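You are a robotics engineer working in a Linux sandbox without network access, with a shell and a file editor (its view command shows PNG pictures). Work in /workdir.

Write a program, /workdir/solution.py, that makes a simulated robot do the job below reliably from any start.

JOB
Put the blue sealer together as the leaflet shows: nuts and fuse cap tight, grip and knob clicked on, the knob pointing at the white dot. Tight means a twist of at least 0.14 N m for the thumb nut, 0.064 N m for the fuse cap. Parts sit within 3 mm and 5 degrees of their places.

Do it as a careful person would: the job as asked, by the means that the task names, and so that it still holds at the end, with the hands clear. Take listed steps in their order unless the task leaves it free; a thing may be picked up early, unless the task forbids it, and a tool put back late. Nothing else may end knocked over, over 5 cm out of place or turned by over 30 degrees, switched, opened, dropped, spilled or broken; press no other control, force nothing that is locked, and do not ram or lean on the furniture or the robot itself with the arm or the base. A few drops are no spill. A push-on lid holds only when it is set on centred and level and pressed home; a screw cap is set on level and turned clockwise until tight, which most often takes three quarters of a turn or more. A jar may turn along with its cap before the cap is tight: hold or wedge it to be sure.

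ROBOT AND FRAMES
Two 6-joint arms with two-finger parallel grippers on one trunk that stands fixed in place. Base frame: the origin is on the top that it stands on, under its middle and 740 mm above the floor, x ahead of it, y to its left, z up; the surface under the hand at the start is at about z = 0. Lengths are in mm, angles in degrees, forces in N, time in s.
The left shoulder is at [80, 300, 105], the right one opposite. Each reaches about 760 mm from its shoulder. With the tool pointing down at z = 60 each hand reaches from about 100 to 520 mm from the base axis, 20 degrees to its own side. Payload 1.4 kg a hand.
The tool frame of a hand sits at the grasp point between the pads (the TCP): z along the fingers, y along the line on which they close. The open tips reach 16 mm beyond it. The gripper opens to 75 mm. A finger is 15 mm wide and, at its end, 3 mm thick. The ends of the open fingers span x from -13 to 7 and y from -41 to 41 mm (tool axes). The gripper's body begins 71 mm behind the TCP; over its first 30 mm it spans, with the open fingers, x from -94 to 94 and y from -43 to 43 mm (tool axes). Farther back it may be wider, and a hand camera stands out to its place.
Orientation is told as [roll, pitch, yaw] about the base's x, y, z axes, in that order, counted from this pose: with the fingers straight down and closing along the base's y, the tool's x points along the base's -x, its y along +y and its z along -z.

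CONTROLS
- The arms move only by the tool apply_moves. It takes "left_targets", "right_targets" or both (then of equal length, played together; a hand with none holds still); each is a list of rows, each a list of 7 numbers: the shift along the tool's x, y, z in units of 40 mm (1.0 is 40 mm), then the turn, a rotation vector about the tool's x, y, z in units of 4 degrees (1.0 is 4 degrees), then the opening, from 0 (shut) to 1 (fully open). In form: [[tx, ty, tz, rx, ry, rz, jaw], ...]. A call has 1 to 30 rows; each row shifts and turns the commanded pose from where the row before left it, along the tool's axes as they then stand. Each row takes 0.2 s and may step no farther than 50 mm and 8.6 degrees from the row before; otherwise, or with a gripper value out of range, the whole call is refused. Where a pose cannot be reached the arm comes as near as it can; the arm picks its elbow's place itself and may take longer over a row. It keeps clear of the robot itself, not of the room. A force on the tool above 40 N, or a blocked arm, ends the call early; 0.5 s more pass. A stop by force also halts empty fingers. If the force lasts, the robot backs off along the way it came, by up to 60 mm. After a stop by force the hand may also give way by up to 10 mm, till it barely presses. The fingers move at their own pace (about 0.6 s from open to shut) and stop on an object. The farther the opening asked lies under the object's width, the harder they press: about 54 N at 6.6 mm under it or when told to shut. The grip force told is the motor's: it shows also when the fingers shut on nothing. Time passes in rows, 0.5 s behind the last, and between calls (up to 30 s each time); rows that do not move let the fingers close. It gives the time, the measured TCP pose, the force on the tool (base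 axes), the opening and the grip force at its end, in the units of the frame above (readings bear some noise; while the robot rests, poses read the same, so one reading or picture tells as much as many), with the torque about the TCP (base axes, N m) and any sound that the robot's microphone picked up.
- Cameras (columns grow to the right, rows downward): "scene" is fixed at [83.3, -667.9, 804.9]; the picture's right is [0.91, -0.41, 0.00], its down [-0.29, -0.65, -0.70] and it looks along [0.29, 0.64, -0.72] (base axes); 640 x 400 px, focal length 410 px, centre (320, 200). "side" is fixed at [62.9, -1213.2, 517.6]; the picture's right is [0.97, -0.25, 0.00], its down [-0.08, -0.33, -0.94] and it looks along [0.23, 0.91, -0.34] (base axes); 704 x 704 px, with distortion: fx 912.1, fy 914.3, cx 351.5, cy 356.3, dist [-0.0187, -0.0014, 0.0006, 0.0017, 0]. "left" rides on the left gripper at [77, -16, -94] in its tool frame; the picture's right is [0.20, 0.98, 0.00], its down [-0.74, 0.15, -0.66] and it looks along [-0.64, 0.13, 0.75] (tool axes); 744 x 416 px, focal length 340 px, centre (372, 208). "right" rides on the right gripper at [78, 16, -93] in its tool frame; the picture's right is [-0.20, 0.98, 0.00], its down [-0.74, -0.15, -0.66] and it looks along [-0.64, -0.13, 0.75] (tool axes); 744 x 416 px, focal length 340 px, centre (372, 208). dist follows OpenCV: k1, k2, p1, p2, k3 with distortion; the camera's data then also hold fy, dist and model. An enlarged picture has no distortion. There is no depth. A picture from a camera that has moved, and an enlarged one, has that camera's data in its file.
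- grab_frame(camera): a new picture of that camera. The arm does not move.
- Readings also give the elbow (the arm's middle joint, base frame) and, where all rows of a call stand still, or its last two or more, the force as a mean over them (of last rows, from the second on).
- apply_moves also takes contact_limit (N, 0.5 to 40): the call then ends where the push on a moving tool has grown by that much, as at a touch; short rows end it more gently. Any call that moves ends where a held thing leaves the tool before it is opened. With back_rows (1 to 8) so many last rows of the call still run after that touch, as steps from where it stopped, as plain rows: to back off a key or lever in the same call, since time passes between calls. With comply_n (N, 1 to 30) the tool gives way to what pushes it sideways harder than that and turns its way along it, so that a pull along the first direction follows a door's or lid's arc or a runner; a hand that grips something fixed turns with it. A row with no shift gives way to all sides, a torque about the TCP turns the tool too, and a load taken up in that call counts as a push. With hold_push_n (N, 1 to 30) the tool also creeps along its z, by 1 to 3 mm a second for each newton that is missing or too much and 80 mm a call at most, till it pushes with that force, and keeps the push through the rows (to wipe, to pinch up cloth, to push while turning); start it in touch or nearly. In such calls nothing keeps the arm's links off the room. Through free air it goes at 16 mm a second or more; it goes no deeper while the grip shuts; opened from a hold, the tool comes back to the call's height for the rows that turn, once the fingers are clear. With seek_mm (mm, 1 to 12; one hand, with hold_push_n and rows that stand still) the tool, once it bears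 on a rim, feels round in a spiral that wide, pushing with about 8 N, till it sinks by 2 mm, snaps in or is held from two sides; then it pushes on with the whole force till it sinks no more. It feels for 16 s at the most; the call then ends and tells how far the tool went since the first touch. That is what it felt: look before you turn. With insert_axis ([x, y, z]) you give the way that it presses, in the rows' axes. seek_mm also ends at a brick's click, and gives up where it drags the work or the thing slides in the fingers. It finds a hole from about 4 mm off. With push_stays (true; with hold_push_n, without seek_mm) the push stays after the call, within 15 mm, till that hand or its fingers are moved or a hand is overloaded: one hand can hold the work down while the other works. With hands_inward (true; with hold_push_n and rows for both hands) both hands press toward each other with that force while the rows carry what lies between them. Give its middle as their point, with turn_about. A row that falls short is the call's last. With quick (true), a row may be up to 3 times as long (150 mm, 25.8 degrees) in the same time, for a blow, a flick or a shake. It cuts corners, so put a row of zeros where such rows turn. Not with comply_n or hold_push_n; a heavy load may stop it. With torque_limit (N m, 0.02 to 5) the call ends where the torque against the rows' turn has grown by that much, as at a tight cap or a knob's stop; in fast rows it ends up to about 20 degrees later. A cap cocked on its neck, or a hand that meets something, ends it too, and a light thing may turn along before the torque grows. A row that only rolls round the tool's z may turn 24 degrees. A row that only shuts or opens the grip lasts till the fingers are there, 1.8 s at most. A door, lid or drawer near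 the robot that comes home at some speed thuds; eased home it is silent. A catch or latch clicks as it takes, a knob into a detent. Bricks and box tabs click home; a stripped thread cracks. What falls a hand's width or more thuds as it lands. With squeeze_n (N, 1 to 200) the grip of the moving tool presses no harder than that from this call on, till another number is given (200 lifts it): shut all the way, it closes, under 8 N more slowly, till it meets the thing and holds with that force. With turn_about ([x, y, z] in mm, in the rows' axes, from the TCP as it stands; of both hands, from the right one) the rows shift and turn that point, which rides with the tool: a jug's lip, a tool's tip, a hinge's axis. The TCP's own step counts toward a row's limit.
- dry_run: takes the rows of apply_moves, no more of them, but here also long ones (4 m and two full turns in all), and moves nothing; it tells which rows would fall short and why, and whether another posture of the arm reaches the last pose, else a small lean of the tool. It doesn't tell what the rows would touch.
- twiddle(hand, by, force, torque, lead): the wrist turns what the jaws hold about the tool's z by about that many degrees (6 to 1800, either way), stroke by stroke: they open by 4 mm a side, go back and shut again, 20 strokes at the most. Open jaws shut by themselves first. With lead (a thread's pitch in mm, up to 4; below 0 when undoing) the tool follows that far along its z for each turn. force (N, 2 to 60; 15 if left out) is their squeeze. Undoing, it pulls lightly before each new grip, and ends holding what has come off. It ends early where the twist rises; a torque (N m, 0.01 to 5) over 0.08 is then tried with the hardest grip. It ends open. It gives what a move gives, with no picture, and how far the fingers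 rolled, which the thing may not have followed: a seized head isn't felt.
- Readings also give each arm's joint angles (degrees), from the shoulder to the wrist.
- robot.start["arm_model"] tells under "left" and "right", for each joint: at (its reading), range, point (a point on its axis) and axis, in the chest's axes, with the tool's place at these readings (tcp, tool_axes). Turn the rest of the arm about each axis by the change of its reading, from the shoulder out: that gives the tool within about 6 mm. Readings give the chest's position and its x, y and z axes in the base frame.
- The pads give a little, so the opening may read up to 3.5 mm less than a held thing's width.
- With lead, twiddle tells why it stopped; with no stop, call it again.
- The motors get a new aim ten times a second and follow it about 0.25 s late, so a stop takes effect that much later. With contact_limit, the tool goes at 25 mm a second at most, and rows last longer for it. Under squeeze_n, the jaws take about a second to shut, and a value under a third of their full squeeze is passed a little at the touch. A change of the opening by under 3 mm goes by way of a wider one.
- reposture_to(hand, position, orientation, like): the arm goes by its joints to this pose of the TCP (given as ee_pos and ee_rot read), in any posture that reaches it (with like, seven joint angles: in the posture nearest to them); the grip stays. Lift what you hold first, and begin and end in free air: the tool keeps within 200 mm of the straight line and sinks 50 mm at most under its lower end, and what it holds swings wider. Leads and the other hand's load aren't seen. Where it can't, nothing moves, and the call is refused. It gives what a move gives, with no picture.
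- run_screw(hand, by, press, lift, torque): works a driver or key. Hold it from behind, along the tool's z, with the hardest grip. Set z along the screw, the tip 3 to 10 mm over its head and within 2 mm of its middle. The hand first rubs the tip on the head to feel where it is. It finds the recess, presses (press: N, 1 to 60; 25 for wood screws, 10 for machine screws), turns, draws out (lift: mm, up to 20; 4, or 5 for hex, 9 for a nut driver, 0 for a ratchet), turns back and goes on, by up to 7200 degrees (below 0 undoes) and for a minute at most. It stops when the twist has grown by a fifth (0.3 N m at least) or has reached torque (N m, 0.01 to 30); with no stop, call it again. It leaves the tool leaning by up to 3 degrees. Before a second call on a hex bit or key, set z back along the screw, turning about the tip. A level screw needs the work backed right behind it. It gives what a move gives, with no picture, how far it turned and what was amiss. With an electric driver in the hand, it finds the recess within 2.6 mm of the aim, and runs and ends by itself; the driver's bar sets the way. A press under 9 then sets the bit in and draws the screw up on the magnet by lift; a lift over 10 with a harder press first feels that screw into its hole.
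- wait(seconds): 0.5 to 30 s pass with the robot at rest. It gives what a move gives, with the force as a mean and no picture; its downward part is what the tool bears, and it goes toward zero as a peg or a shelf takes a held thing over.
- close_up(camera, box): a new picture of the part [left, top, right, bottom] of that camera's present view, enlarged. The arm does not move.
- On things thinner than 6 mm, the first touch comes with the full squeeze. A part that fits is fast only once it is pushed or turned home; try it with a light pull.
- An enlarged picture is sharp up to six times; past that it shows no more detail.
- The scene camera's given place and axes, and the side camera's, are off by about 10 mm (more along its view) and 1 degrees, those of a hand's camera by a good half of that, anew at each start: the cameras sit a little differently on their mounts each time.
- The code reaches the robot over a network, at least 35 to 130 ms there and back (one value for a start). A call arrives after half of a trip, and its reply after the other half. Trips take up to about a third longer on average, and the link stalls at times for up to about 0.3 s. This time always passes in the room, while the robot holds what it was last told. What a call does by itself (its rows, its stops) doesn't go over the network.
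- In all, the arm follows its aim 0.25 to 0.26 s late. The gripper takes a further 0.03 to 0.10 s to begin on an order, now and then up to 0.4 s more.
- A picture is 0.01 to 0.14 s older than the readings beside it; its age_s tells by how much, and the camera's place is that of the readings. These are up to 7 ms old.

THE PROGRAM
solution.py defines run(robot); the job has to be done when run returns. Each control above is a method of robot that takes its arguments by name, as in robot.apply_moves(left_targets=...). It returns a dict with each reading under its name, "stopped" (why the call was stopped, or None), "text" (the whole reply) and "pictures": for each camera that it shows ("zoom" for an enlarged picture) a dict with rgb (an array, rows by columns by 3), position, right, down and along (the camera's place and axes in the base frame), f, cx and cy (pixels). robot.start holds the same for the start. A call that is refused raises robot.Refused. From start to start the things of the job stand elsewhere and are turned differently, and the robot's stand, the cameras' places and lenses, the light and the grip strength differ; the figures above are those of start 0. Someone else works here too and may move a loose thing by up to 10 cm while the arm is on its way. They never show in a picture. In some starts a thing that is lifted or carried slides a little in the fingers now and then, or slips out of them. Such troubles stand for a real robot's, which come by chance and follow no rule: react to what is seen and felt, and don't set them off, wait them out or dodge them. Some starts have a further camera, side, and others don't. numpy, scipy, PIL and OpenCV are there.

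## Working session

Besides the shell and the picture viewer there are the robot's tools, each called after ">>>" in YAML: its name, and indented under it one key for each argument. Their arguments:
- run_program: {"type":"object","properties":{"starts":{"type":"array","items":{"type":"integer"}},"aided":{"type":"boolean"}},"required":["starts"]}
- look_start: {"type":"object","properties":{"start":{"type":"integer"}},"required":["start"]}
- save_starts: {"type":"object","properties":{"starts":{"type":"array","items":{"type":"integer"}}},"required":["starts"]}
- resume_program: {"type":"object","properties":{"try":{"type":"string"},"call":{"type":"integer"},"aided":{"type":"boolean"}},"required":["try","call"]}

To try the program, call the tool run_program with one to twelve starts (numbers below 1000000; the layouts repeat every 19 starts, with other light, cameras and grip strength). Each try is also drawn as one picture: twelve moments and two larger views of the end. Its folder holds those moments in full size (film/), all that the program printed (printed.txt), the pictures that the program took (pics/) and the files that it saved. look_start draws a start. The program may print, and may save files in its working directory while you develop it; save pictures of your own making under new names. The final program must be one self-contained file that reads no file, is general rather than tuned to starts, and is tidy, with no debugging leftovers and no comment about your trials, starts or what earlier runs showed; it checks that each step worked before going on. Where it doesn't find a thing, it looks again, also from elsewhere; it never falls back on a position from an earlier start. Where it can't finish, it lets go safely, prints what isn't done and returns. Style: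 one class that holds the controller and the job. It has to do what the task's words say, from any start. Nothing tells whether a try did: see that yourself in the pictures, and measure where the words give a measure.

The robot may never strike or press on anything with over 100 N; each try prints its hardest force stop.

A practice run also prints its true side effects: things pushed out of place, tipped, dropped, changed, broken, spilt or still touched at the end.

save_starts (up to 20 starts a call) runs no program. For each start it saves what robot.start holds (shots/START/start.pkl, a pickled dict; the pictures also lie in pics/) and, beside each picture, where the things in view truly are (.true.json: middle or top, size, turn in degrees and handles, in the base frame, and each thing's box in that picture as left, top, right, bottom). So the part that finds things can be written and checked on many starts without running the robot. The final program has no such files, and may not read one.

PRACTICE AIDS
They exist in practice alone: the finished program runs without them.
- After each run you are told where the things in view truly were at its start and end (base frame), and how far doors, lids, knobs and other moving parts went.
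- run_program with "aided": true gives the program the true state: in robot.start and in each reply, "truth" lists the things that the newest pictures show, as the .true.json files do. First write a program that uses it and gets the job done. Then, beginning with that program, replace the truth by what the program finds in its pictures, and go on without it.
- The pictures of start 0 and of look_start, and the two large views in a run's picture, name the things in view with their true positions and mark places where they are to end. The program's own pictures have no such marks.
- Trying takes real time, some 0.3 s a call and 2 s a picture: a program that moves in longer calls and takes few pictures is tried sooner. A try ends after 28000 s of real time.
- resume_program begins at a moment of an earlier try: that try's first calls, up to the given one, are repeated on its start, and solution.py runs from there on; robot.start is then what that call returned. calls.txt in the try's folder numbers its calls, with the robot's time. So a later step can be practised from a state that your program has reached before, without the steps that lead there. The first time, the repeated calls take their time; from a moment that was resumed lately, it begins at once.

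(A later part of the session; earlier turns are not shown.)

```bash
cd /workdir; cat src/d_job.py | head -330
```

```text
# ---------------------------------------------------------------- the job

FULL_OPENING = 75.0
ROW_MM, ROW_DEGREES = 42.0, 7.5
SAFE_HEIGHT = 65.0  # above whatever may lie unseen on the table
PARKED = np.array([0, -40, 18, -14, 0, 0.0])
FRICTION = np.array([0.25, 0.52, 0.46, 0.37, 0.35, 0.34])  # how far each joint trails its command
MOST_SAG = np.array([2.5, 4, 6, 2.5, 2, 2])
MOST_BIAS = np.array([4, 4, 4, 1.5, 1.5, 1.5])
RUN_UP = np.array([0.75, 0.9, 0.9, -0.9, -0.8, 0.8])  # the way from just above a posture into it


class Setback(Exception):
    """A step did not work out and has to be tried anew."""


@dataclass(eq=False)
class Part:
    """A part that is not yet in its place: where it lies, or how it is held, or where it was lost."""
    kind: SimpleNamespace
    pose: np.ndarray = None
    in_hand: np.ndarray = None
    grasp: int = None
    lost_at: np.ndarray = None
    score: float = 1.0
    fallen: bool = False
    clicked: bool = False
    tight: bool = False
    pushes: int = 0
    insertions: int = 0
    false_finds: int = 0
    suspect: bool = False

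    def middle(self):
        return self.lost_at if self.pose is None else apply(self.pose, self.kind.middle)[0]

    def lose(self, fallen=True):
        self.lost_at, self.pose, self.in_hand, self.fallen = self.middle(), None, None, self.fallen or fallen

    def caught_at(self, opening):
        return opening > max(self.kind.widths[self.grasp] - 4.5, 1)


@dataclass(eq=False)
class Find:
    """What looks like a part in the pictures: how much so, what speaks against it, and whether a close look has checked it."""
    kind: SimpleNamespace
    pose: np.ndarray
    place: np.ndarray
    score: float
    doubt: float
    fallen: bool
    checked: bool

    def promise(self):
        return self.score - self.doubt + 0.2 * (not self.checked)

    def settles(self, other):
        return self.checked and self.kind is other.kind and self.fallen == other.fallen and length(self.place - other.place) < 10


class SealerAssembly:
    """Drives both arms through the assembly."""

    def __init__(self, robot):
        self.robot, self.reply = robot, robot.start
        self.random = np.random.default_rng(1)
        self.read = {hand: read_tool(self.reply, hand) for hand in SIDES}
        self.aim, self.aimless = dict(self.read), set(SIDES)
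        self.jaw = dict.fromkeys(SIDES, FULL_OPENING)
        self.roots, self.offsets = dict(ROOTS), {hand: np.zeros(6) for hand in SIDES}
        self.sag, self.arrivals = {hand: np.zeros(6) for hand in SIDES}, dict.fromkeys(SIDES, 0)
        self.told_mount = {hand: inverse(self.read[hand]) @ read_camera(robot.start["pictures"][hand]) for hand in SIDES}
        self.mount = dict(self.told_mount)
        self.grey = {hand: np.median(hue_of(LOGS[robot.start["pictures"][hand]["rgb"]]), (0, 1)) for hand in SIDES}
        self.load = dict.fromkeys(SIDES)
        self.base, self.base_lost, self.sealer, self.fixtures = None, False, list(BASE), []
        self.parts, self.done = [Part(kind) for kind, _ in STEPS], []
        self.first_mount, self.survey_views, self.first_places, self.setbacks = None, [], [], 0
        self.mistakes, self.refused = [], {hand: [] for hand in SIDES}
        self.limits = np.array([(-200, -390, 90), (570, 390, 800)], float)

    def note(self, *words):
        pass

    # -------- state

    def joints(self, hand):
        """The true joint angles, worked out from the tool's pose, which is told more finely than they are."""
        return joints_for(ROOTS[hand], self.read[hand]) + self.offsets[hand]

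    def tool(self, hand):
        return tool_at(self.roots[hand], self.joints(hand))

    def opening(self, hand):
        return self.reply[hand + "_grip_width"]

    def call(self, control, **arguments):
        try:
            reply = getattr(self.robot, control)(**arguments)
        except self.robot.Refused as refusal:
            raise Setback(f"{control} was refused: {refusal}") from refusal
        if "left_ee_pos" in reply:
            self.reply, self.read = reply, {hand: read_tool(reply, hand) for hand in SIDES}
        for part in self.parts[:1]:
            part.clicked |= part.kind.clicks and "snap" in str(reply.get("heard"))
        return reply

    def check_loads(self):
        """Takes note of a load that has slipped out of the fingers."""
        for hand, part in self.load.items():
            if part is not None and not part.caught_at(self.opening(hand)):
                part.pose, self.load[hand] = self.tool(hand) @ part.in_hand, None
                part.lose()
                raise Setback(f"the {part.kind.name} slipped out of the {hand} hand")

    def fitted(self):
        return [STEPS[number] for number in self.done]

    def set_done(self, numbers):
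        """Takes note of which steps are done, and of the sealer's shape after them."""
        self.done = numbers
        self.sealer = BASE + [body for kind, goal in self.fitted() for body in placed(kind.bodies, goal)]

    # -------- what is in the way

    def things(self, without=()):
        """The bodies and pose of everything that stands in the room."""
        loose = [(part.kind.bodies, part.pose) for part in self.parts if part.pose is not None and part not in without]
        bench = [] if self.base is None else [(self.sealer, self.base), (NEXT_PLACE, shift(470, self.base[1, 3] - 440) @ LEANING)]
        return [(STAND, SAME)] + self.fixtures + loose + bench

    def gaps(self, middles, radii, without=(), floor=True):
        """How far balls stay from the things, the walls and the table; beyond 30 mm, only roughly."""
        gaps = np.minimum(middles - self.limits[0], self.limits[1] - middles)[..., :2 + floor].min(-1) - radii
        radii = np.broadcast_to(radii, gaps.shape)
        for bodies, pose in self.things(without):
            corners = corners_of(bodies)
            near = length(middles - apply(pose, corners.mean(0))) - radii < length(corners - corners.mean(0)).max() + 30
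            gaps[near] = np.minimum(gaps[near], distance_to(bodies, apply(inverse(pose), middles[near])) - radii[near])
        return gaps

    def clearance(self, hand, joints, opening, load=(), without=(), other=None, aloof=0):
        """How far the arm, in each of the given postures, stays from everything. The robot itself keeps it well
        away from its trunk and shoulders, and it is to stay `aloof` from the other arm."""
        joints, rival = np.atleast_2d(joints), OTHER[hand]
        middles, radii = arm_balls(hand, self.roots[hand], joints, opening, load)
        upper_arm, wrist, body = len(LINK_BALLS[1]), sum(map(len, LINK_BALLS.values())), len(radii) - len(load)
        gaps = self.gaps(middles[:, upper_arm:], radii[upper_arm:], without).min(1)
        gaps = np.minimum(gaps, self.limits[1, Y] - middles[:, upper_arm - 1:upper_arm + 1, Y].max(1) - radii[upper_arm - 1] - 22)
        gaps = np.minimum(gaps, (distance_to(STAND, middles[:, upper_arm:body]) - radii[upper_arm:body]).min(1) - 26)
        for i in range(upper_arm + 4):
            gaps = np.minimum(gaps, (length(middles[:, wrist:] - middles[:, i:i + 1]) - radii[wrist:] - radii[i]).min(1) - 18 * (i < upper_arm))
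        others = arm_balls(rival, self.roots[rival], self.joints(rival) if other is None else other, self.opening(rival),
                           () if self.load[rival] in without else self.load_balls(rival))
        return np.minimum(gaps, apart(middles, radii, *others) - aloof)

    def height(self, hand, joints, load=()):
        """How far above the table a hand and its load stay."""
        middles, radii = arm_balls(hand, self.roots[hand], joints, self.jaw[hand], load)
        return (middles[..., Z] - radii).min(-1)

    def leeway(self, hand, joints):
        """How many degrees a posture keeps from the ends of the joints' travel, or from having the wrist over the shoulder."""
        read = joints - self.offsets[hand]
        shoulder, elbow, wrist = np.moveaxis(np.radians(read[..., 1:4].cumsum(-1)), -1, 0)
        out = 20 + 264 * np.sin(shoulder) + 245 * np.cos(elbow) + 60 * np.sin(elbow) - 74 * np.sin(wrist)
        return np.min([np.minimum(read - LOWEST, HIGHEST - read).min(-1), joints[..., 2] - LOWEST[2], (out - 45) / 5], 0)

    def load_balls(self, hand):
        part = self.load[hand]
        return () if part is None else np.c_[apply(part.in_hand, part.kind.balls[:, :3]), part.kind.balls[:, 3]]

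    # -------- moving

    def play(self, hand, poses, **options):
        """Commands the tool through poses (as the robot reads them), in rows as long as may be."""
        path, stretch = [self.aim[hand]], 3 if options.get("quick") else 1
        for pose in poses:
            step = step_between(path[-1], pose)
            count = int(max(length(step[:3]) / (ROW_MM + 6), length(step[3:]) / (ROW_DEGREES + 0.8)) / stretch) + 1
            path += list(path[-1] @ nudge(np.outer(np.arange(1, count + 1) / count, step)))
        for first in range(0, len(path) - 1, 30):
            some = np.array(path[first:first + 31])
            rows = np.c_[step_between(some[:-1], some[1:]) / [40, 40, 40, 4, 4, 4], np.full(len(some) - 1, self.jaw[hand] / FULL_OPENING)]
            reply = self.call("apply_moves", **{hand + "_targets": rows.tolist()}, **options)
            short = any("out of reach" in key for key in reply)
            self.aim[hand] = some[-1]
            if reply["stopped"] or short:
                self.aim[hand] = self.read[hand]
                self.aimless.add(hand)
            self.check_loads()
            if short and length(step_between(self.aim[hand], path[-1])) > 15:
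                self.refused[hand] += [self.joints(hand), joints_for(ROOTS[hand], path[-1]) + self.offsets[hand]]
                return "out of reach"
            if reply["stopped"] and "left the tool" in reply["stopped"] and self.load[hand] is None:
                return self.play(hand, path[-1:], **options)
            if reply["stopped"]:
                return reply["stopped"]
        return None

    def route(self, hand, goal):
        """Postures that lead to the goal, on a low arch or by way of another, as clear of things as its ends allow."""
        start, load, root = self.joints(hand), self.load_balls(hand), self.roots[hand]
        opening = max(self.opening(hand), self.jaw[hand])
        ends = self.clearance(hand, np.array([start, goal]), opening, load)
        margin = np.minimum(ends[0] - 2 + np.arange(33), ends[1] - 2 + np.arange(33)[::-1])
        leeway = np.linspace(*self.leeway(hand, np.array([start, goal])), 33).clip(None, 3) - 0.5
        arch = shift(z=np.outer([0, 15, 30, 50, 75, 110], np.interp(np.arange(33), [0, 6, 26, 32], [0, 1, 1, 0])))
        arches = joints_for(root, arch @ tool_at(root, np.linspace(start, goal, 33)))
        wildness = np.linspace(0, 1, 300)[:, None] ** 0.75
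        vias = (start + goal) / 2 + wildness * (self.random.normal(size=(300, 6)) * [30, 45, 45, 40, 30, 30] - [0, 25, 5, -10, 0, 0])
        vias = vias.clip(LOWEST + 8, HIGHEST - 8)
        floor = np.linspace(*self.height(hand, np.array([start, goal]), load), 33).clip(None, SAFE_HEIGHT) - 3

        def paths(needed):
            yield from arches[(abs(np.diff(arches, axis=1)).max((1, 2)) < 20) & (self.random.random(6) > self.setbacks / 10)]
            for via in vias[self.clearance(hand, vias, opening, load) >= needed[16]]:
                yield np.vstack([np.linspace(start, via, 17)[:-1], np.linspace(via, goal, 17)])

        for needed in (np.minimum(margin, 15), np.minimum(margin, 6)):
            for path in paths(needed):
                if (self.leeway(hand, path) >= leeway).all() and (self.height(hand, path, load) >= floor).all() and all(
                        (self.clearance(hand, path[some], opening, load) >= needed[some]).all() for some in (np.s_[4::4], np.s_[1:])):
                    return path
        return self.detour(hand, np.array([start, goal]), opening, load)

    def detour(self, hand, ends, opening, load):
        """A way into or out of a narrow place, from trees of postures that grow from both its ends till they meet."""
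        def room(path):
            return np.c_[self.clearance(hand, path, opening, load), self.leeway(hand, path), self.height(hand, path, load)]

        least, trees = room(ends) - [2, 0.5, 3], [[end[None]] for end in ends]
        for count in range(300):
            target = (ends[count % 2] + PARKED) / 2 + self.random.normal(size=6) * 25
            for tree in (trees[count % 2], trees[1 - count % 2]):
                path = min(tree, key=lambda path: length(path[-1] - target))
                leg = np.linspace(path[-1], target, int(abs(target - path[-1]).max() / 2) + 2)[1:]
                needed = (least + abs(leg[:, None] - ends).max(2, keepdims=True) * [0.3, 0.1, 1]).min(1).clip(None, [8, 2.5, SAFE_HEIGHT - 3])
                tree.append(np.vstack([path, leg[:np.append((room(leg) >= needed).all(1), False).argmin()]]))
                target = tree[-1][-1]
            if np.array_equal(trees[0][-1][-1], trees[1][-1][-1]):
                return np.vstack([trees[0][-1], trees[1][-1][-2::-1]])
        raise Setback("there is no free way")

    def take_aim(self, hand):
        """Aims an arm anew at where it is: after a stop, its commanded pose is known only roughly."""
        position, orientation, like = (self.reply[hand + key] for key in ("_ee_pos", "_ee_rot", "_joint angles"))
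        aim = read_tool(self.reply, hand)
        with suppress(Setback):
            if not self.call("reposture_to", hand=hand, position=position, orientation=orientation, like=like)["stopped"]:
                self.aim[hand] = aim
                self.aimless.remove(hand)

    def go(self, hand, goal):
        """Moves through free air to a posture."""
        if hand in self.aimless:
            self.take_aim(hand)
        path = self.route(hand, goal)
        fine = np.vstack([np.linspace(a, b, 6)[1:] for a, b in zip(path, path[1:])])
        poses = tool_at(ROOTS[hand], fine - self.offsets[hand])
        steps = step_between(poses[:-1], poses[1:])
        effort = np.cumsum(np.maximum(length(steps[:, :3]) / ROW_MM, length(steps[:, 3:]) / ROW_DEGREES))
        marks = np.searchsorted(effort, np.linspace(0, effort[-1], int(effort[-1]) + 2)[1:-1])
        stopped = self.play(hand, [*poses[marks + 1], poses[-1]])
        self.sag[hand], self.arrivals[hand] = np.zeros(6), 0
        if stopped:
            raise Setback(f"the {hand} arm was stopped: {stopped}")

    def posture(self, hand, tool):
        """The posture for a pose of the tool, which is leaned outward if it has to be to get there."""
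        x, y, _ = place_of(inverse(self.roots[hand]) @ tool)
        radial = shift(*place_of(tool)) @ turn(Z, np.degrees(np.arctan2(y, x)))
        joints = joints_for(self.roots[hand], radial @ turn(Y, -np.arange(0, 40, 0.5)) @ inverse(radial) @ tool)
        within = self.leeway(hand, joints) > 1.5
        if not within.any():
            raise Setback("a pose is out of reach")
        return joints[within.argmax()]

    def lead(self, hand, postures, **options):
        """Leads the arm through postures, each joint aimed ahead by as much as sag and friction hold it back.
        Tells why it was stopped, if it was."""
        aims, trailing, heading = [], self.joints(hand), np.zeros(6)
        for posture in postures:
            moved = abs(posture - trailing) > 0.08
            heading, trailing = np.where(moved, np.sign(posture - trailing), heading), np.where(moved, posture, trailing)
            aims.append(posture + self.sag[hand] + FRICTION * heading - self.offsets[hand])
        return self.play(hand, tool_at(ROOTS[hand], np.clip(aims, LOWEST, HIGHEST)), **options)

    def steer(self, hand, postures, **options):
        stopped = self.lead(hand, postures, **options)
        if stopped:
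            raise Setback(f"the {hand} arm was stopped: {stopped}")

    def glide(self, hand, *tools, pace=4.0):
        """Moves the tool on straight lines through poses, by `pace` mm or degrees a row."""
        path = [self.tool(hand)]
        for tool in tools:
            step = step_between(path[-1], tool)
            count = int(max(length(step[:3]), length(step[3:])) / pace) + 1
            path += list(path[-1] @ nudge(np.outer(np.arange(1, count + 1) / count, step)))
        self.steer(hand, [self.posture(hand, tool) for tool in path[1:]])

    def free(self, hand):
        """Whether a hand feels no more than the joints' friction."""
        return length(self.reply[hand + "_wrist_force"]) < 5.5

    def learn_sag(self, hand, posture, share):
        """Puts a share of what the arm falls short of a posture down to sag, unless it is held up."""
        self.sag[hand] = (self.sag[hand] + self.free(hand) * share * (posture - self.joints(hand))).clip(-MOST_SAG, MOST_SAG)

    def arrive(self, hand, tool, within, points=((0, 0, 0),)):
        """Brings the tool to a pose near by, so that some points of it come within a distance of their places.
        The joints stick and have backlash, so they always come up to their angles from the same side."""
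        goal = self.posture(hand, tool)
        places = apply(tool_at(self.roots[hand], goal), points)
        for attempt in range(6):
            self.steer(hand, goal - np.outer([1, 1, 2 / 3, 1 / 3, 0], RUN_UP))
            self.arrivals[hand] += 1
            self.learn_sag(hand, goal, 1 / min(self.arrivals[hand], 3))
            miss = length((apply(self.tool(hand), points) - places) * [1, 1, 0.5]).max()
            self.note("arrive", attempt, miss, self.sag[hand].copy())
            if miss < within * (1 + attempt / 8) or not self.free(hand):
                break

    def grip(self, hand, opening, **options):
        """Opens or shuts the fingers. Where they can't open that far, they are not left to wedge themselves."""
        self.jaw[hand] = min(opening, FULL_OPENING)
        self.play(hand, [self.aim[hand]], **options)
```

```bash
cd /workdir; cat dev/u.py; ls runs/029_start101; ls runs/029_start101/film; ls runs/029_start101/pics | wc -l; sed -n 690,760p runs/029_start101/calls.txt | cut -c1-100
```

```text
import glob,pickle,sys,time,json
import numpy as np,cv2
from PIL import Image
from lib import *
from util import last,run as rundir,pics,sheet
np.set_printoptions(precision=2,suppress=True,linewidth=170)
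def read_joints(r,h): return joints_for(ROOTS[h],read_tool(r,h))
def campose(p):
    u,_,v=np.linalg.svd(np.array([p['right'],p['down'],p['along']]).T)
    M=shift(*p['position']);M[:3,:3]=u@v;return M
def overlay(view,items,scale=1,gamma=0.7):
    im=(255*(view.rgb/255)**gamma).astype(np.uint8)
    if scale!=1: im=cv2.resize(im,None,fx=scale,fy=scale,interpolation=cv2.INTER_CUBIC)
    for bodies,pose in items:
        o=outline(view,bodies,pose)
        if not len(o.points): continue
        g,s,_=match(trace(o,3),pose,0.8)
        for p,w in zip(o.pixels,s):
            q=((p+.5)*scale-.5).round().astype(int)
            im[q[1]:q[1]+2,q[0]:q[0]+2]=(0,255,0) if w>.5 else (255,0,0)
    return im
def start(i): return pickle.load(open(f'/workdir/shots/{i}/start.pkl','rb'))
from scipy.spatial import cKDTree
def calibrate(make,par,free,groups,reach=(5,3,2.5),slack=(20,20,20,10,10,10),prior=2.0,show=True):
    """groups: list of [views,pose,guess]; make(par,key) with key=view.key (same within group unless split)"""
    par0=dict(par)
    for rc in reach:
        cache={}
        def models(key):
            if key not in cache: cache[key]=[make(par,key)]+[make({**par,k:par[k]+0.1},key) for k in free]
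            return cache[key]
        H=np.eye(len(free))/prior**2;b=np.array([par0[k]-par[k] for k in free])/prior**2;sc=[];keep=[]
        for g in groups:
            rows=[]
            for v in g[0]:
                model,*alts=models(getattr(v,'key',None))
                o=outline(v,model,g[1])
                if not len(o.points): continue
                gap,sure,ch=match(trace(o,int(rc*1.5+1)),g[1],rc/2.5);J=np.zeros((len(gap),len(free)));eye=place_of(inverse(g[1])@v.camera)
                for k,alt in enumerate(alts):
                    for i in np.unique(o.owner):
                        a,m=alt[i],model[i]
                        if a.planes.shape==m.planes.shape and np.allclose(a.planes,m.planes) and a.soft==m.soft: continue
                        sel=o.owner==i;P=edges_of(a,eye,v.focal,0.7)[0]
                        q=P[cKDTree(P).query(o.points[sel])[1]]
                        J[sel,k]=((project(v,apply(g[1],q))-o.pixels[sel])*o.normals[sel]).sum(1)/0.1
                rows.append((gap,sure*o.weights/4,ch,J,sure))
            gap,w,ch,J,su=(np.concatenate(x) for x in zip(*rows));sc.append(su.mean())
            K=np.diag(1/np.square(slack));A=np.linalg.inv(ch.T*w@ch+K);Bm=J.T*w@ch;c=ch.T@(w*gap)-K@step_between(g[2],g[1])
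            H+=J.T*w@J-Bm@A@Bm.T;b+=J.T@(w*gap)-Bm@A@c;keep.append((A,Bm,c))
        d=np.linalg.solve(H,b)
        for g,(A,Bm,c) in zip(groups,keep): g[1]=g[1]@nudge(A@(c-Bm.T@d))
        for k,x in zip(free,d): par[k]+=x
    sd=np.sqrt(np.diag(np.linalg.inv(H)))
    if show: print(' '.join(f'{k}={par[k]:.2f}({s:.2f})' for k,s in zip(free,sd)));print('scores',np.round(sc,2))
    return par
def greys(D):
    g={h:np.median(hue_of(LOGS[np.uint8(D['start']['pictures'][h]['rgb'])]),(0,1)) for h in SIDES}
    for v in D['views']: v.grey=g[v.hand]
def load(d):
    D=pickle.load(open(d+'/dev.pkl','rb'))
    for v in D['views']: v.rgb=cv2.imdecode(v.rgb,1)
    greys(D)
    return D
def runs(*ns): return sorted([d for n in ns for d in rundir(n)],key=lambda d:int(d.split('start')[1]))
def sno(d): return int(d.split('start')[1])
def truth(i):
    sys.path.insert(0,'/workdir');from truth_tab import things
    return things(i%19)
def true_base(i):
    t=[t for t in truth(i) if t['name']=='sealer base'][0];return shift(*t['centre'][:2])@turn(Z,t['yaw'])@shift(-20,24,50)
def survey(i):
    d,off,mount,roots,base=pickle.load(open('/workdir/dev/cal.pkl','rb'))[i];D=load(d)
    class R: start=D['start']
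    s=SealerAssembly(R);s.offsets,s.mount,s.roots,s.base=off,mount,roots,base;V=D['views'][4:]
    for v in V:
        L=links(roots[v.hand],v.read+off[v.hand]);v.camera=L[6]@mount[v.hand];v.blockers=[(hand_bodies(75),L[6],1.5),(LINK_BODIES[1],L[1],0)]+v.blockers[2:]
    return s,V
def mosaic(V,z=0,area=((0,800),(-600,900)),sc=1.5):
    xs,ys=np.arange(*area[0],sc)[::-1],np.arange(*area[1],sc)[::-1];cells=grid(xs,ys,[z]).reshape(len(xs),len(ys),3);A=0;W=1e-30
    for v in V:
        c=cells[::4,::4];d=place_of(v.camera)-c;w=in_sight(v,c.reshape(-1,3)).reshape(c.shape[:2])*(unit(d)[...,2].clip(0))**12
        w=cv2.resize(cv2.erode(w,np.ones((2,2))),(len(ys),len(xs)))[...,None];A=A+w*sample(v.rgb,project(v,cells));W=W+w
    return (A/W).astype(np.uint8)
def revive(d):
    D=load(d)
    class R: start=D['start']
    s=SealerAssembly(R);s.offsets,s.mount,s.roots,s.base,s.limits=D['offsets'],D['mount'],D['roots'],D['base'],D['limits'];s.first_mount=dict(s.mount)
    s.fixtures=[({2:LEAFLET,6:BOARD}.get(len(b),b),p) for b,p in D['fixtures']]
    for p,(n,pose) in zip(s.parts,D['parts']): p.pose=pose
    return s,D
calls.txt
film
film.png
pics
printed.txt
solution.py
00_0s.png
01_63s.png
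02_149s.png
03_247s.png
04_380s.png
05_594s.png
06_920s.png
07_1136s.png
08_1406s.png
09_1734s.png
10_2133s.png
11_2526s.png
1166
690 1123.8 s apply_moves
691 1125.0 s apply_moves
692 1130.4 s apply_moves
693 1133.3 s apply_moves
694 1133.4 s grab_frame
695 1133.5 s close_up
696 1133.8 s grab_frame
697 1133.9 s close_up
698 1136.3 s apply_moves
699 1137.9 s apply_moves
700 1139.5 s apply_moves
701 1139.5 s grab_frame
702 1139.6 s close_up
703 1139.9 s grab_frame
704 1140.0 s close_up
705 1142.2 s apply_moves
706 1143.8 s apply_moves
707 1143.9 s grab_frame
708 1144.0 s close_up
709 1144.4 s grab_frame
710 1144.5 s close_up
711 1146.9 s apply_moves
712 1148.5 s apply_moves
713 1148.5 s grab_frame
714 1148.6 s close_up
715 1148.9 s grab_frame
716 1149.0 s close_up
717 1151.4 s apply_moves
718 1153.0 s apply_moves
719 1154.6 s apply_moves
720 1156.2 s apply_moves
721 1156.2 s grab_frame
722 1156.3 s close_up
723 1156.7 s grab_frame
724 1156.8 s close_up
725 1159.3 s apply_moves
726 1159.4 s grab_frame
727 1159.5 s close_up
728 1159.9 s grab_frame
729 1160.0 s close_up
730 1162.5 s apply_moves
731 1162.6 s grab_frame
732 1162.7 s close_up
733 1163.0 s grab_frame
734 1163.1 s close_up
735 1165.3 s apply_moves
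736 1165.4 s grab_frame
737 1165.5 s close_up
738 1165.9 s grab_frame
739 1166.0 s close_up
740 1168.0 s apply_moves
741 1174.4 s apply_moves
742 1174.5 s grab_frame
743 1174.6 s close_up
744 1174.9 s grab_frame
745 1175.0 s close_up
746 1176.5 s apply_moves
747 1176.6 s grab_frame
748 1176.7 s close_up
749 1177.1 s grab_frame
750 1177.2 s close_up
751 1178.7 s apply_moves
752 1180.3 s apply_moves
753 1181.5 s apply_moves
754 1183.4 s apply_moves
755 1183.5 s grab_frame
756 1183.6 s close_up
757 1183.9 s grab_frame
758 1184.0 s close_up
759 1189.8 s apply_moves
760 1192.9 s apply_moves
```

```bash
cd /workdir/dev; cat > s101.py <<'EOF'
import glob,sys,cv2,numpy as np
d=sys.argv[1];a,b,n=map(int,sys.argv[2:5])
fs=sorted(glob.glob(d+'/pics/*_zoom.png'),key=lambda f:int(f.split('/')[-1].split('_')[0]))
fs=[f for f in fs if a<=int(f.split('/')[-1].split('_')[0])<=b]
idx=np.linspace(0,len(fs)-1,min(n,len(fs))).round().astype(int)
ims=[]
for i in idx:
    im=cv2.imread(fs[i]);h,w=im.shape[:2];s=min(400/w,260/h);im=cv2.resize(im,None,fx=s,fy=s,interpolation=cv2.INTER_AREA)
    im=(255*(im/255)**0.7).astype(np.uint8)
    c=np.zeros((260,400,3),np.uint8);c[:im.shape[0],:im.shape[1]]=im[:260,:400]
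    cv2.putText(c,fs[i].split('/')[-1].split('_')[0],(4,18),0,0.6,(0,255,255),2);ims.append(c)
while len(ims)%4: ims.append(ims[0]*0)
cv2.imwrite('/workdir/pics/s.png',np.vstack([np.hstack(ims[i:i+4]) for i in range(0,len(ims),4)]))
EOF
python s101.py ../runs/029_start101 560 1714 20
```

```text
(no output)
```

View /workdir/pics/s.png

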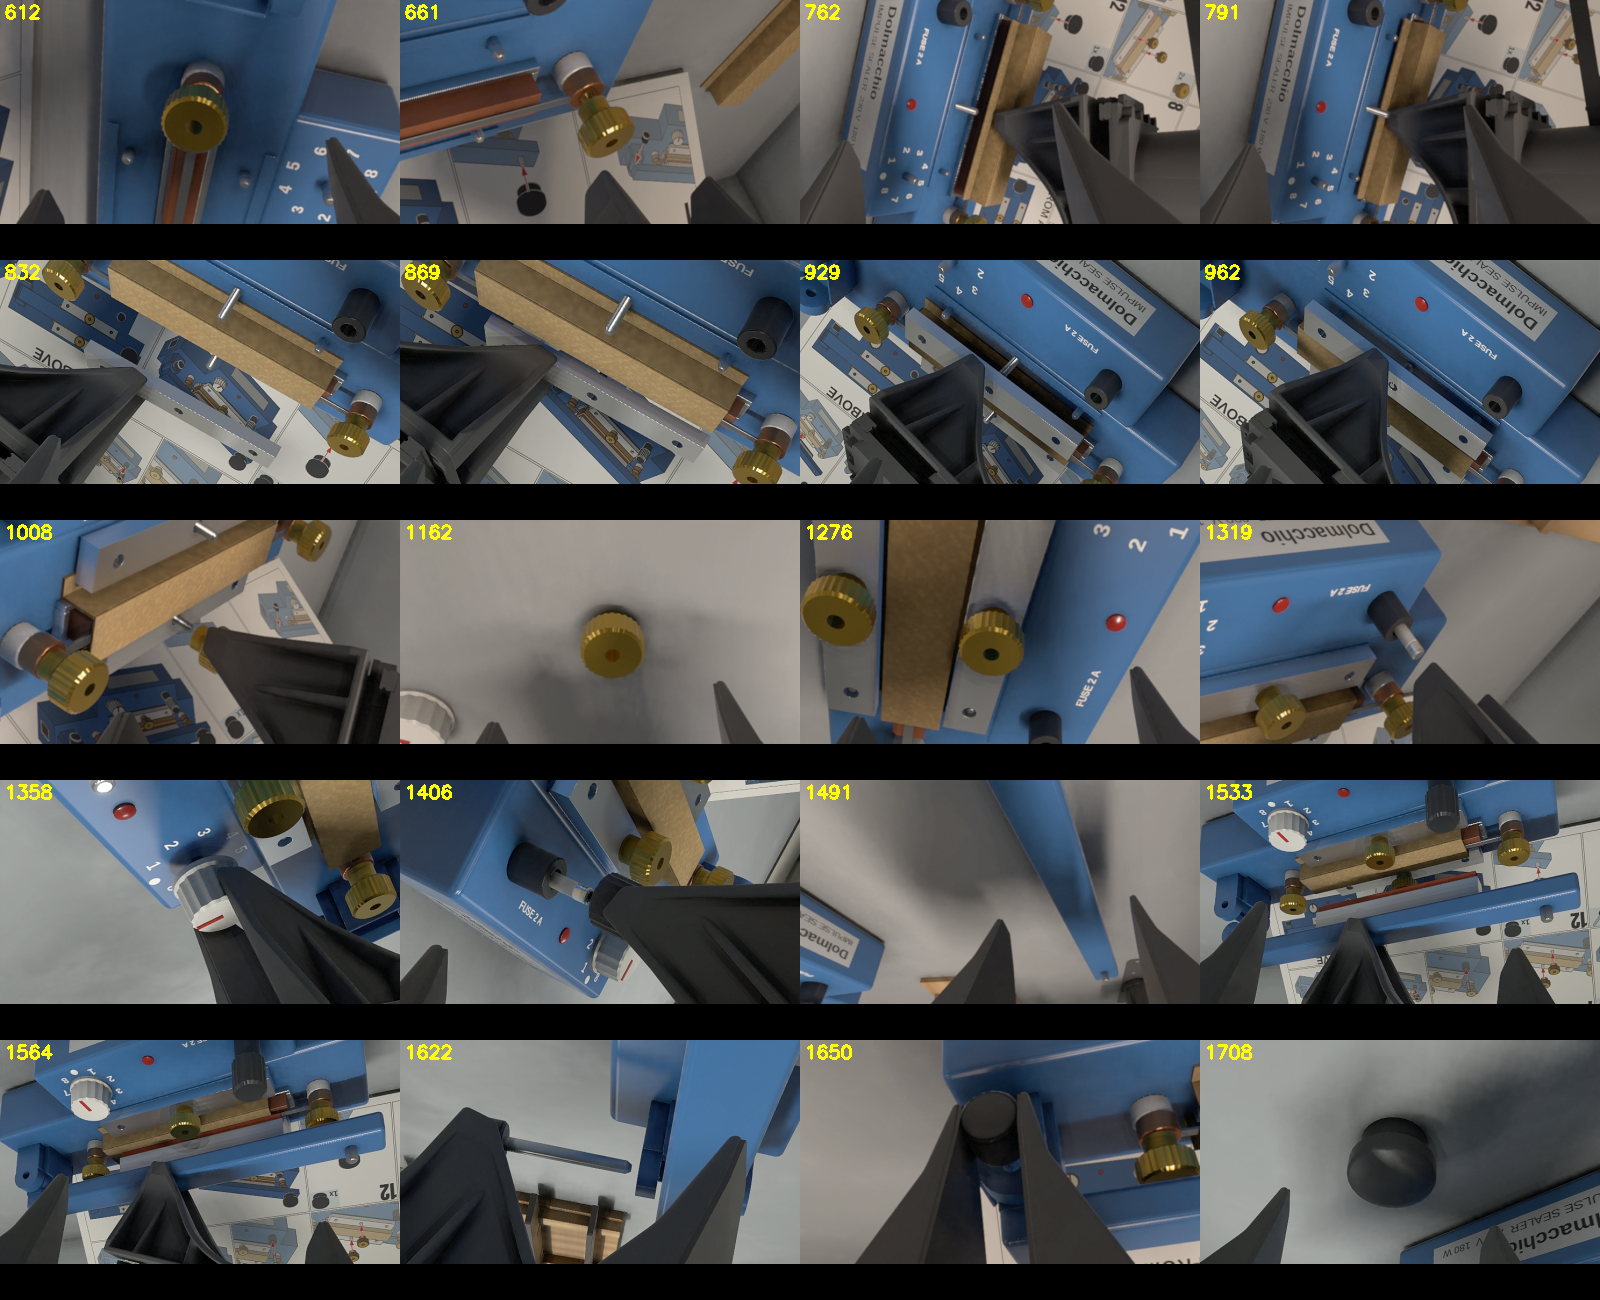

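```bash
cd /workdir/dev; python s101.py ../runs/029_start101 740 835 24; sed -n 760,835p ../runs/029_start101/calls.txt | tr '\n' ';'; cat ../runs/029_start101/pics/791_zoom.json; sed -n 330,400p ../src/d_job.py
```

```text
760 1192.9 s apply_moves;761 1193.0 s close_up;762 1199.5 s apply_moves;763 1199.6 s close_up;764 1201.0 s apply_moves;765 1202.6 s apply_moves;766 1204.0 s apply_moves;767 1205.6 s apply_moves;768 1206.8 s apply_moves;769 1208.4 s apply_moves;770 1209.8 s apply_moves;771 1210.8 s apply_moves;772 1212.1 s apply_moves;773 1213.3 s apply_moves;774 1218.0 s apply_moves;775 1220.4 s apply_moves;776 1220.5 s grab_frame;777 1220.5 s close_up;778 1220.8 s grab_frame;779 1220.9 s close_up;780 1223.4 s apply_moves;781 1225.0 s apply_moves;782 1226.5 s apply_moves;783 1228.1 s apply_moves;784 1229.7 s apply_moves;785 1231.3 s apply_moves;786 1231.3 s grab_frame;787 1231.5 s close_up;788 1231.8 s grab_frame;789 1231.9 s close_up;790 1234.3 s apply_moves;791 1235.9 s apply_moves;792 1237.5 s apply_moves;793 1239.1 s apply_moves;794 1240.7 s apply_moves;795 1242.2 s apply_moves;796 1242.3 s grab_frame;797 1242.4 s close_up;798 1242.7 s grab_frame;799 1242.8 s close_up;800 1245.4 s apply_moves;801 1246.9 s apply_moves;802 1247.0 s grab_frame;803 1247.1 s close_up;804 1247.4 s grab_frame;805 1247.5 s close_up;806 1249.7 s apply_moves;807 1249.8 s grab_frame;808 1249.9 s close_up;809 1250.2 s grab_frame;810 1250.3 s close_up;811 1252.3 s apply_moves;812 1258.7 s apply_moves;813 1258.8 s grab_frame;814 1258.9 s close_up;815 1259.2 s grab_frame;816 1259.2 s close_up;817 1261.2 s apply_moves;818 1262.1 s apply_moves;819 1263.7 s apply_moves;820 1264.9 s apply_moves;821 1265.9 s apply_moves;822 1266.0 s grab_frame;823 1266.1 s close_up;824 1266.3 s grab_frame;825 1266.4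 s close_up;826 1272.3 s apply_moves;827 1276.2 s apply_moves;828 1276.2 s close_up;829 1281.9 s apply_moves;830 1282.0 s close_up;831 1283.8 s apply_moves;832 1285.4 s apply_moves;833 1287.0 s apply_moves;834 1288.7 s apply_moves;835 1290.1 s apply_moves;{"position": [174.7, 21.8, 228.2], "right": [0.5382, 0.3277, 0.7764], "down": [0.0756, -0.9363, 0.3428], "along": [0.8394, -0.1258, -0.5288], "f": 725.8, "cx": 344.3, "cy": 320.0, "age_s": 0.033}        self.play(hand, [self.aim[hand]], **options)
        if self.opening(hand) < self.jaw[hand] - 5:
            self.jaw[hand] = self.opening(hand) - 3
            self.play(hand, [self.aim[hand]])

    # -------- looking

    def blockers(self, hand, tool, opening):
        """What may block the sight of a hand's camera: its own fingers first, then the arms."""
        other = links(self.roots[OTHER[hand]], self.joints(OTHER[hand]))
        own = links(self.roots[hand], joints_for(self.roots[hand], tool))
        return ([(hand_bodies(opening), tool, 1.0), (LINK_BODIES[1], own[1], 0), (hand_bodies(self.opening(OTHER[hand])), other[6], 2.0)]
                + [(bodies, other[link], 0) for link, bodies in LINK_BODIES.items()])

    def look(self, hand, at=None):
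        """A new picture from a hand's camera, enlarged round the given points."""
        if at is None:
            picture = self.call("grab_frame", camera=hand)["pictures"][hand]
        else:
            whole = make_view(self.robot.start["pictures"][hand], self.tool(hand) @ self.mount[hand])
            pixels = project(whole, at).clip(0, whole.size)
            half = whole.size / 2 * np.clip((np.ptp(pixels, axis=0) / whole.size).max(), 0.25, 1)
            middle = ((pixels.min(0) + pixels.max(0)) / 2).clip(half, whole.size - half)
            picture = self.call("close_up", camera=hand, box=[round(x) for x in (*middle - half, *middle + half)])["pictures"]["zoom"]
        self.read[hand] = read_camera(picture) @ inverse(self.told_mount[hand])
        tool = self.tool(hand)
        view = make_view(picture, tool @ self.mount[hand], self.blockers(hand, tool, self.opening(hand)), self.grey[hand])
        view.hand, view.read = hand, self.joints(hand) - self.offsets[hand]
        return view

    def park(self, hand):
        if abs(self.joints(hand) - PARKED).max() > 8:
            self.go(hand, PARKED)

    def nearest(self, place):
        return min(SIDES, key=lambda hand: abs(length(place - place_of(self.roots[hand])) - 280))

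    def vantage(self, hand, points, distance, worth=None, unlike=(), crossing=()):
        """A posture from which a hand's camera sees the points well, from above or `crossing` some directions,
        and how well it sees each. Postures far from those in `unlike` are preferred."""
        across = len(crossing) > 0
        count = 5000 if across else 2500
        worth = np.ones(len(points)) if worth is None else worth
        lens = make_view(self.robot.start["pictures"][hand], self.mount[hand], [(hand_bodies(self.jaw[hand]), SAME, 4.0)])
        pixels = grid(np.arange(4, lens.size[0], 8), np.arange(4, lens.size[1], 8))
        rays = np.c_[(pixels - lens.centre) / lens.focal, np.ones(len(pixels))]
        free = np.pad(in_sight(lens, apply(lens.camera, 400 * rays)).reshape(lens.size // 8), 1)
        aims = points[self.random.choice(len(points), count, p=worth / worth.sum())]
        azimuth = np.degrees(np.arctan2(aims[:, 1] - 300 * SIDES[hand], aims[:, 0] - 60))
        pitch, lean, roll, right, down, far = self.random.uniform(
            (-60, -45 - 20 * across, -112, -0.5, -0.5, distance[0]), (15, 45 + 20 * across, 112, 0.5, -0.1, distance[1]), (count, 6)).T
        tools = turn(Z, azimuth) @ turn(Y, pitch) @ turn(X, lean) @ turn(Z, roll) @ DOWN
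        sights = unit(np.c_[right, down, np.ones(count)]) * far[:, None]
        tools = shift(*(aims - apply(tools @ lens.camera, sights[:, None])[:, 0]).T) @ tools
        joints = joints_for(self.roots[hand], tools)
        reached = (self.leeway(hand, joints) > 7) & (tools[:, Z, 3] > SAFE_HEIGHT + 25)
        joints, cameras = joints[reached], tools[reached] @ lens.camera
        local = apply(inverse(cameras), points)
        cells = (local[..., :2] / local[..., 2:].clip(1) * lens.focal + lens.centre) // 8 + 1
        u, v = np.moveaxis(cells.clip(0, np.array(free.shape) - 1).astype(int), -1, 0)
        steep = (cameras[:, None, 2, 3] - points[:, 2]) / length(local)
        angle = (steep - 0.4) / 0.4
        if across:
            angle = (1 - (unit(place_of(cameras)[:, None] - points) @ np.transpose(crossing)) ** 2).prod(-1)
            angle *= np.interp(steep, [0.15, 0.35, 0.6, 0.9], [0, 1, 1, 0.5])
        quality = free[u, v] * angle.clip(0, 1) * (np.mean(distance) / length(local)).clip(0, 1) ** (2 - across)
        liking = 1 - abs(joints - self.joints(hand)).max(1) / 900
        if len(unlike):
            liking = np.min([length((joints - other) * [1, 1, 1, 1, 1, 0.5]).clip(0, 70) for other in unlike], 0)
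        ranked = np.argsort(-(quality @ worth) * liking)[:700]
        ranked = ranked[self.clearance(hand, joints[ranked], self.jaw[hand], self.load_balls(hand), aloof=30) > 18][:80 if across else 10]
```

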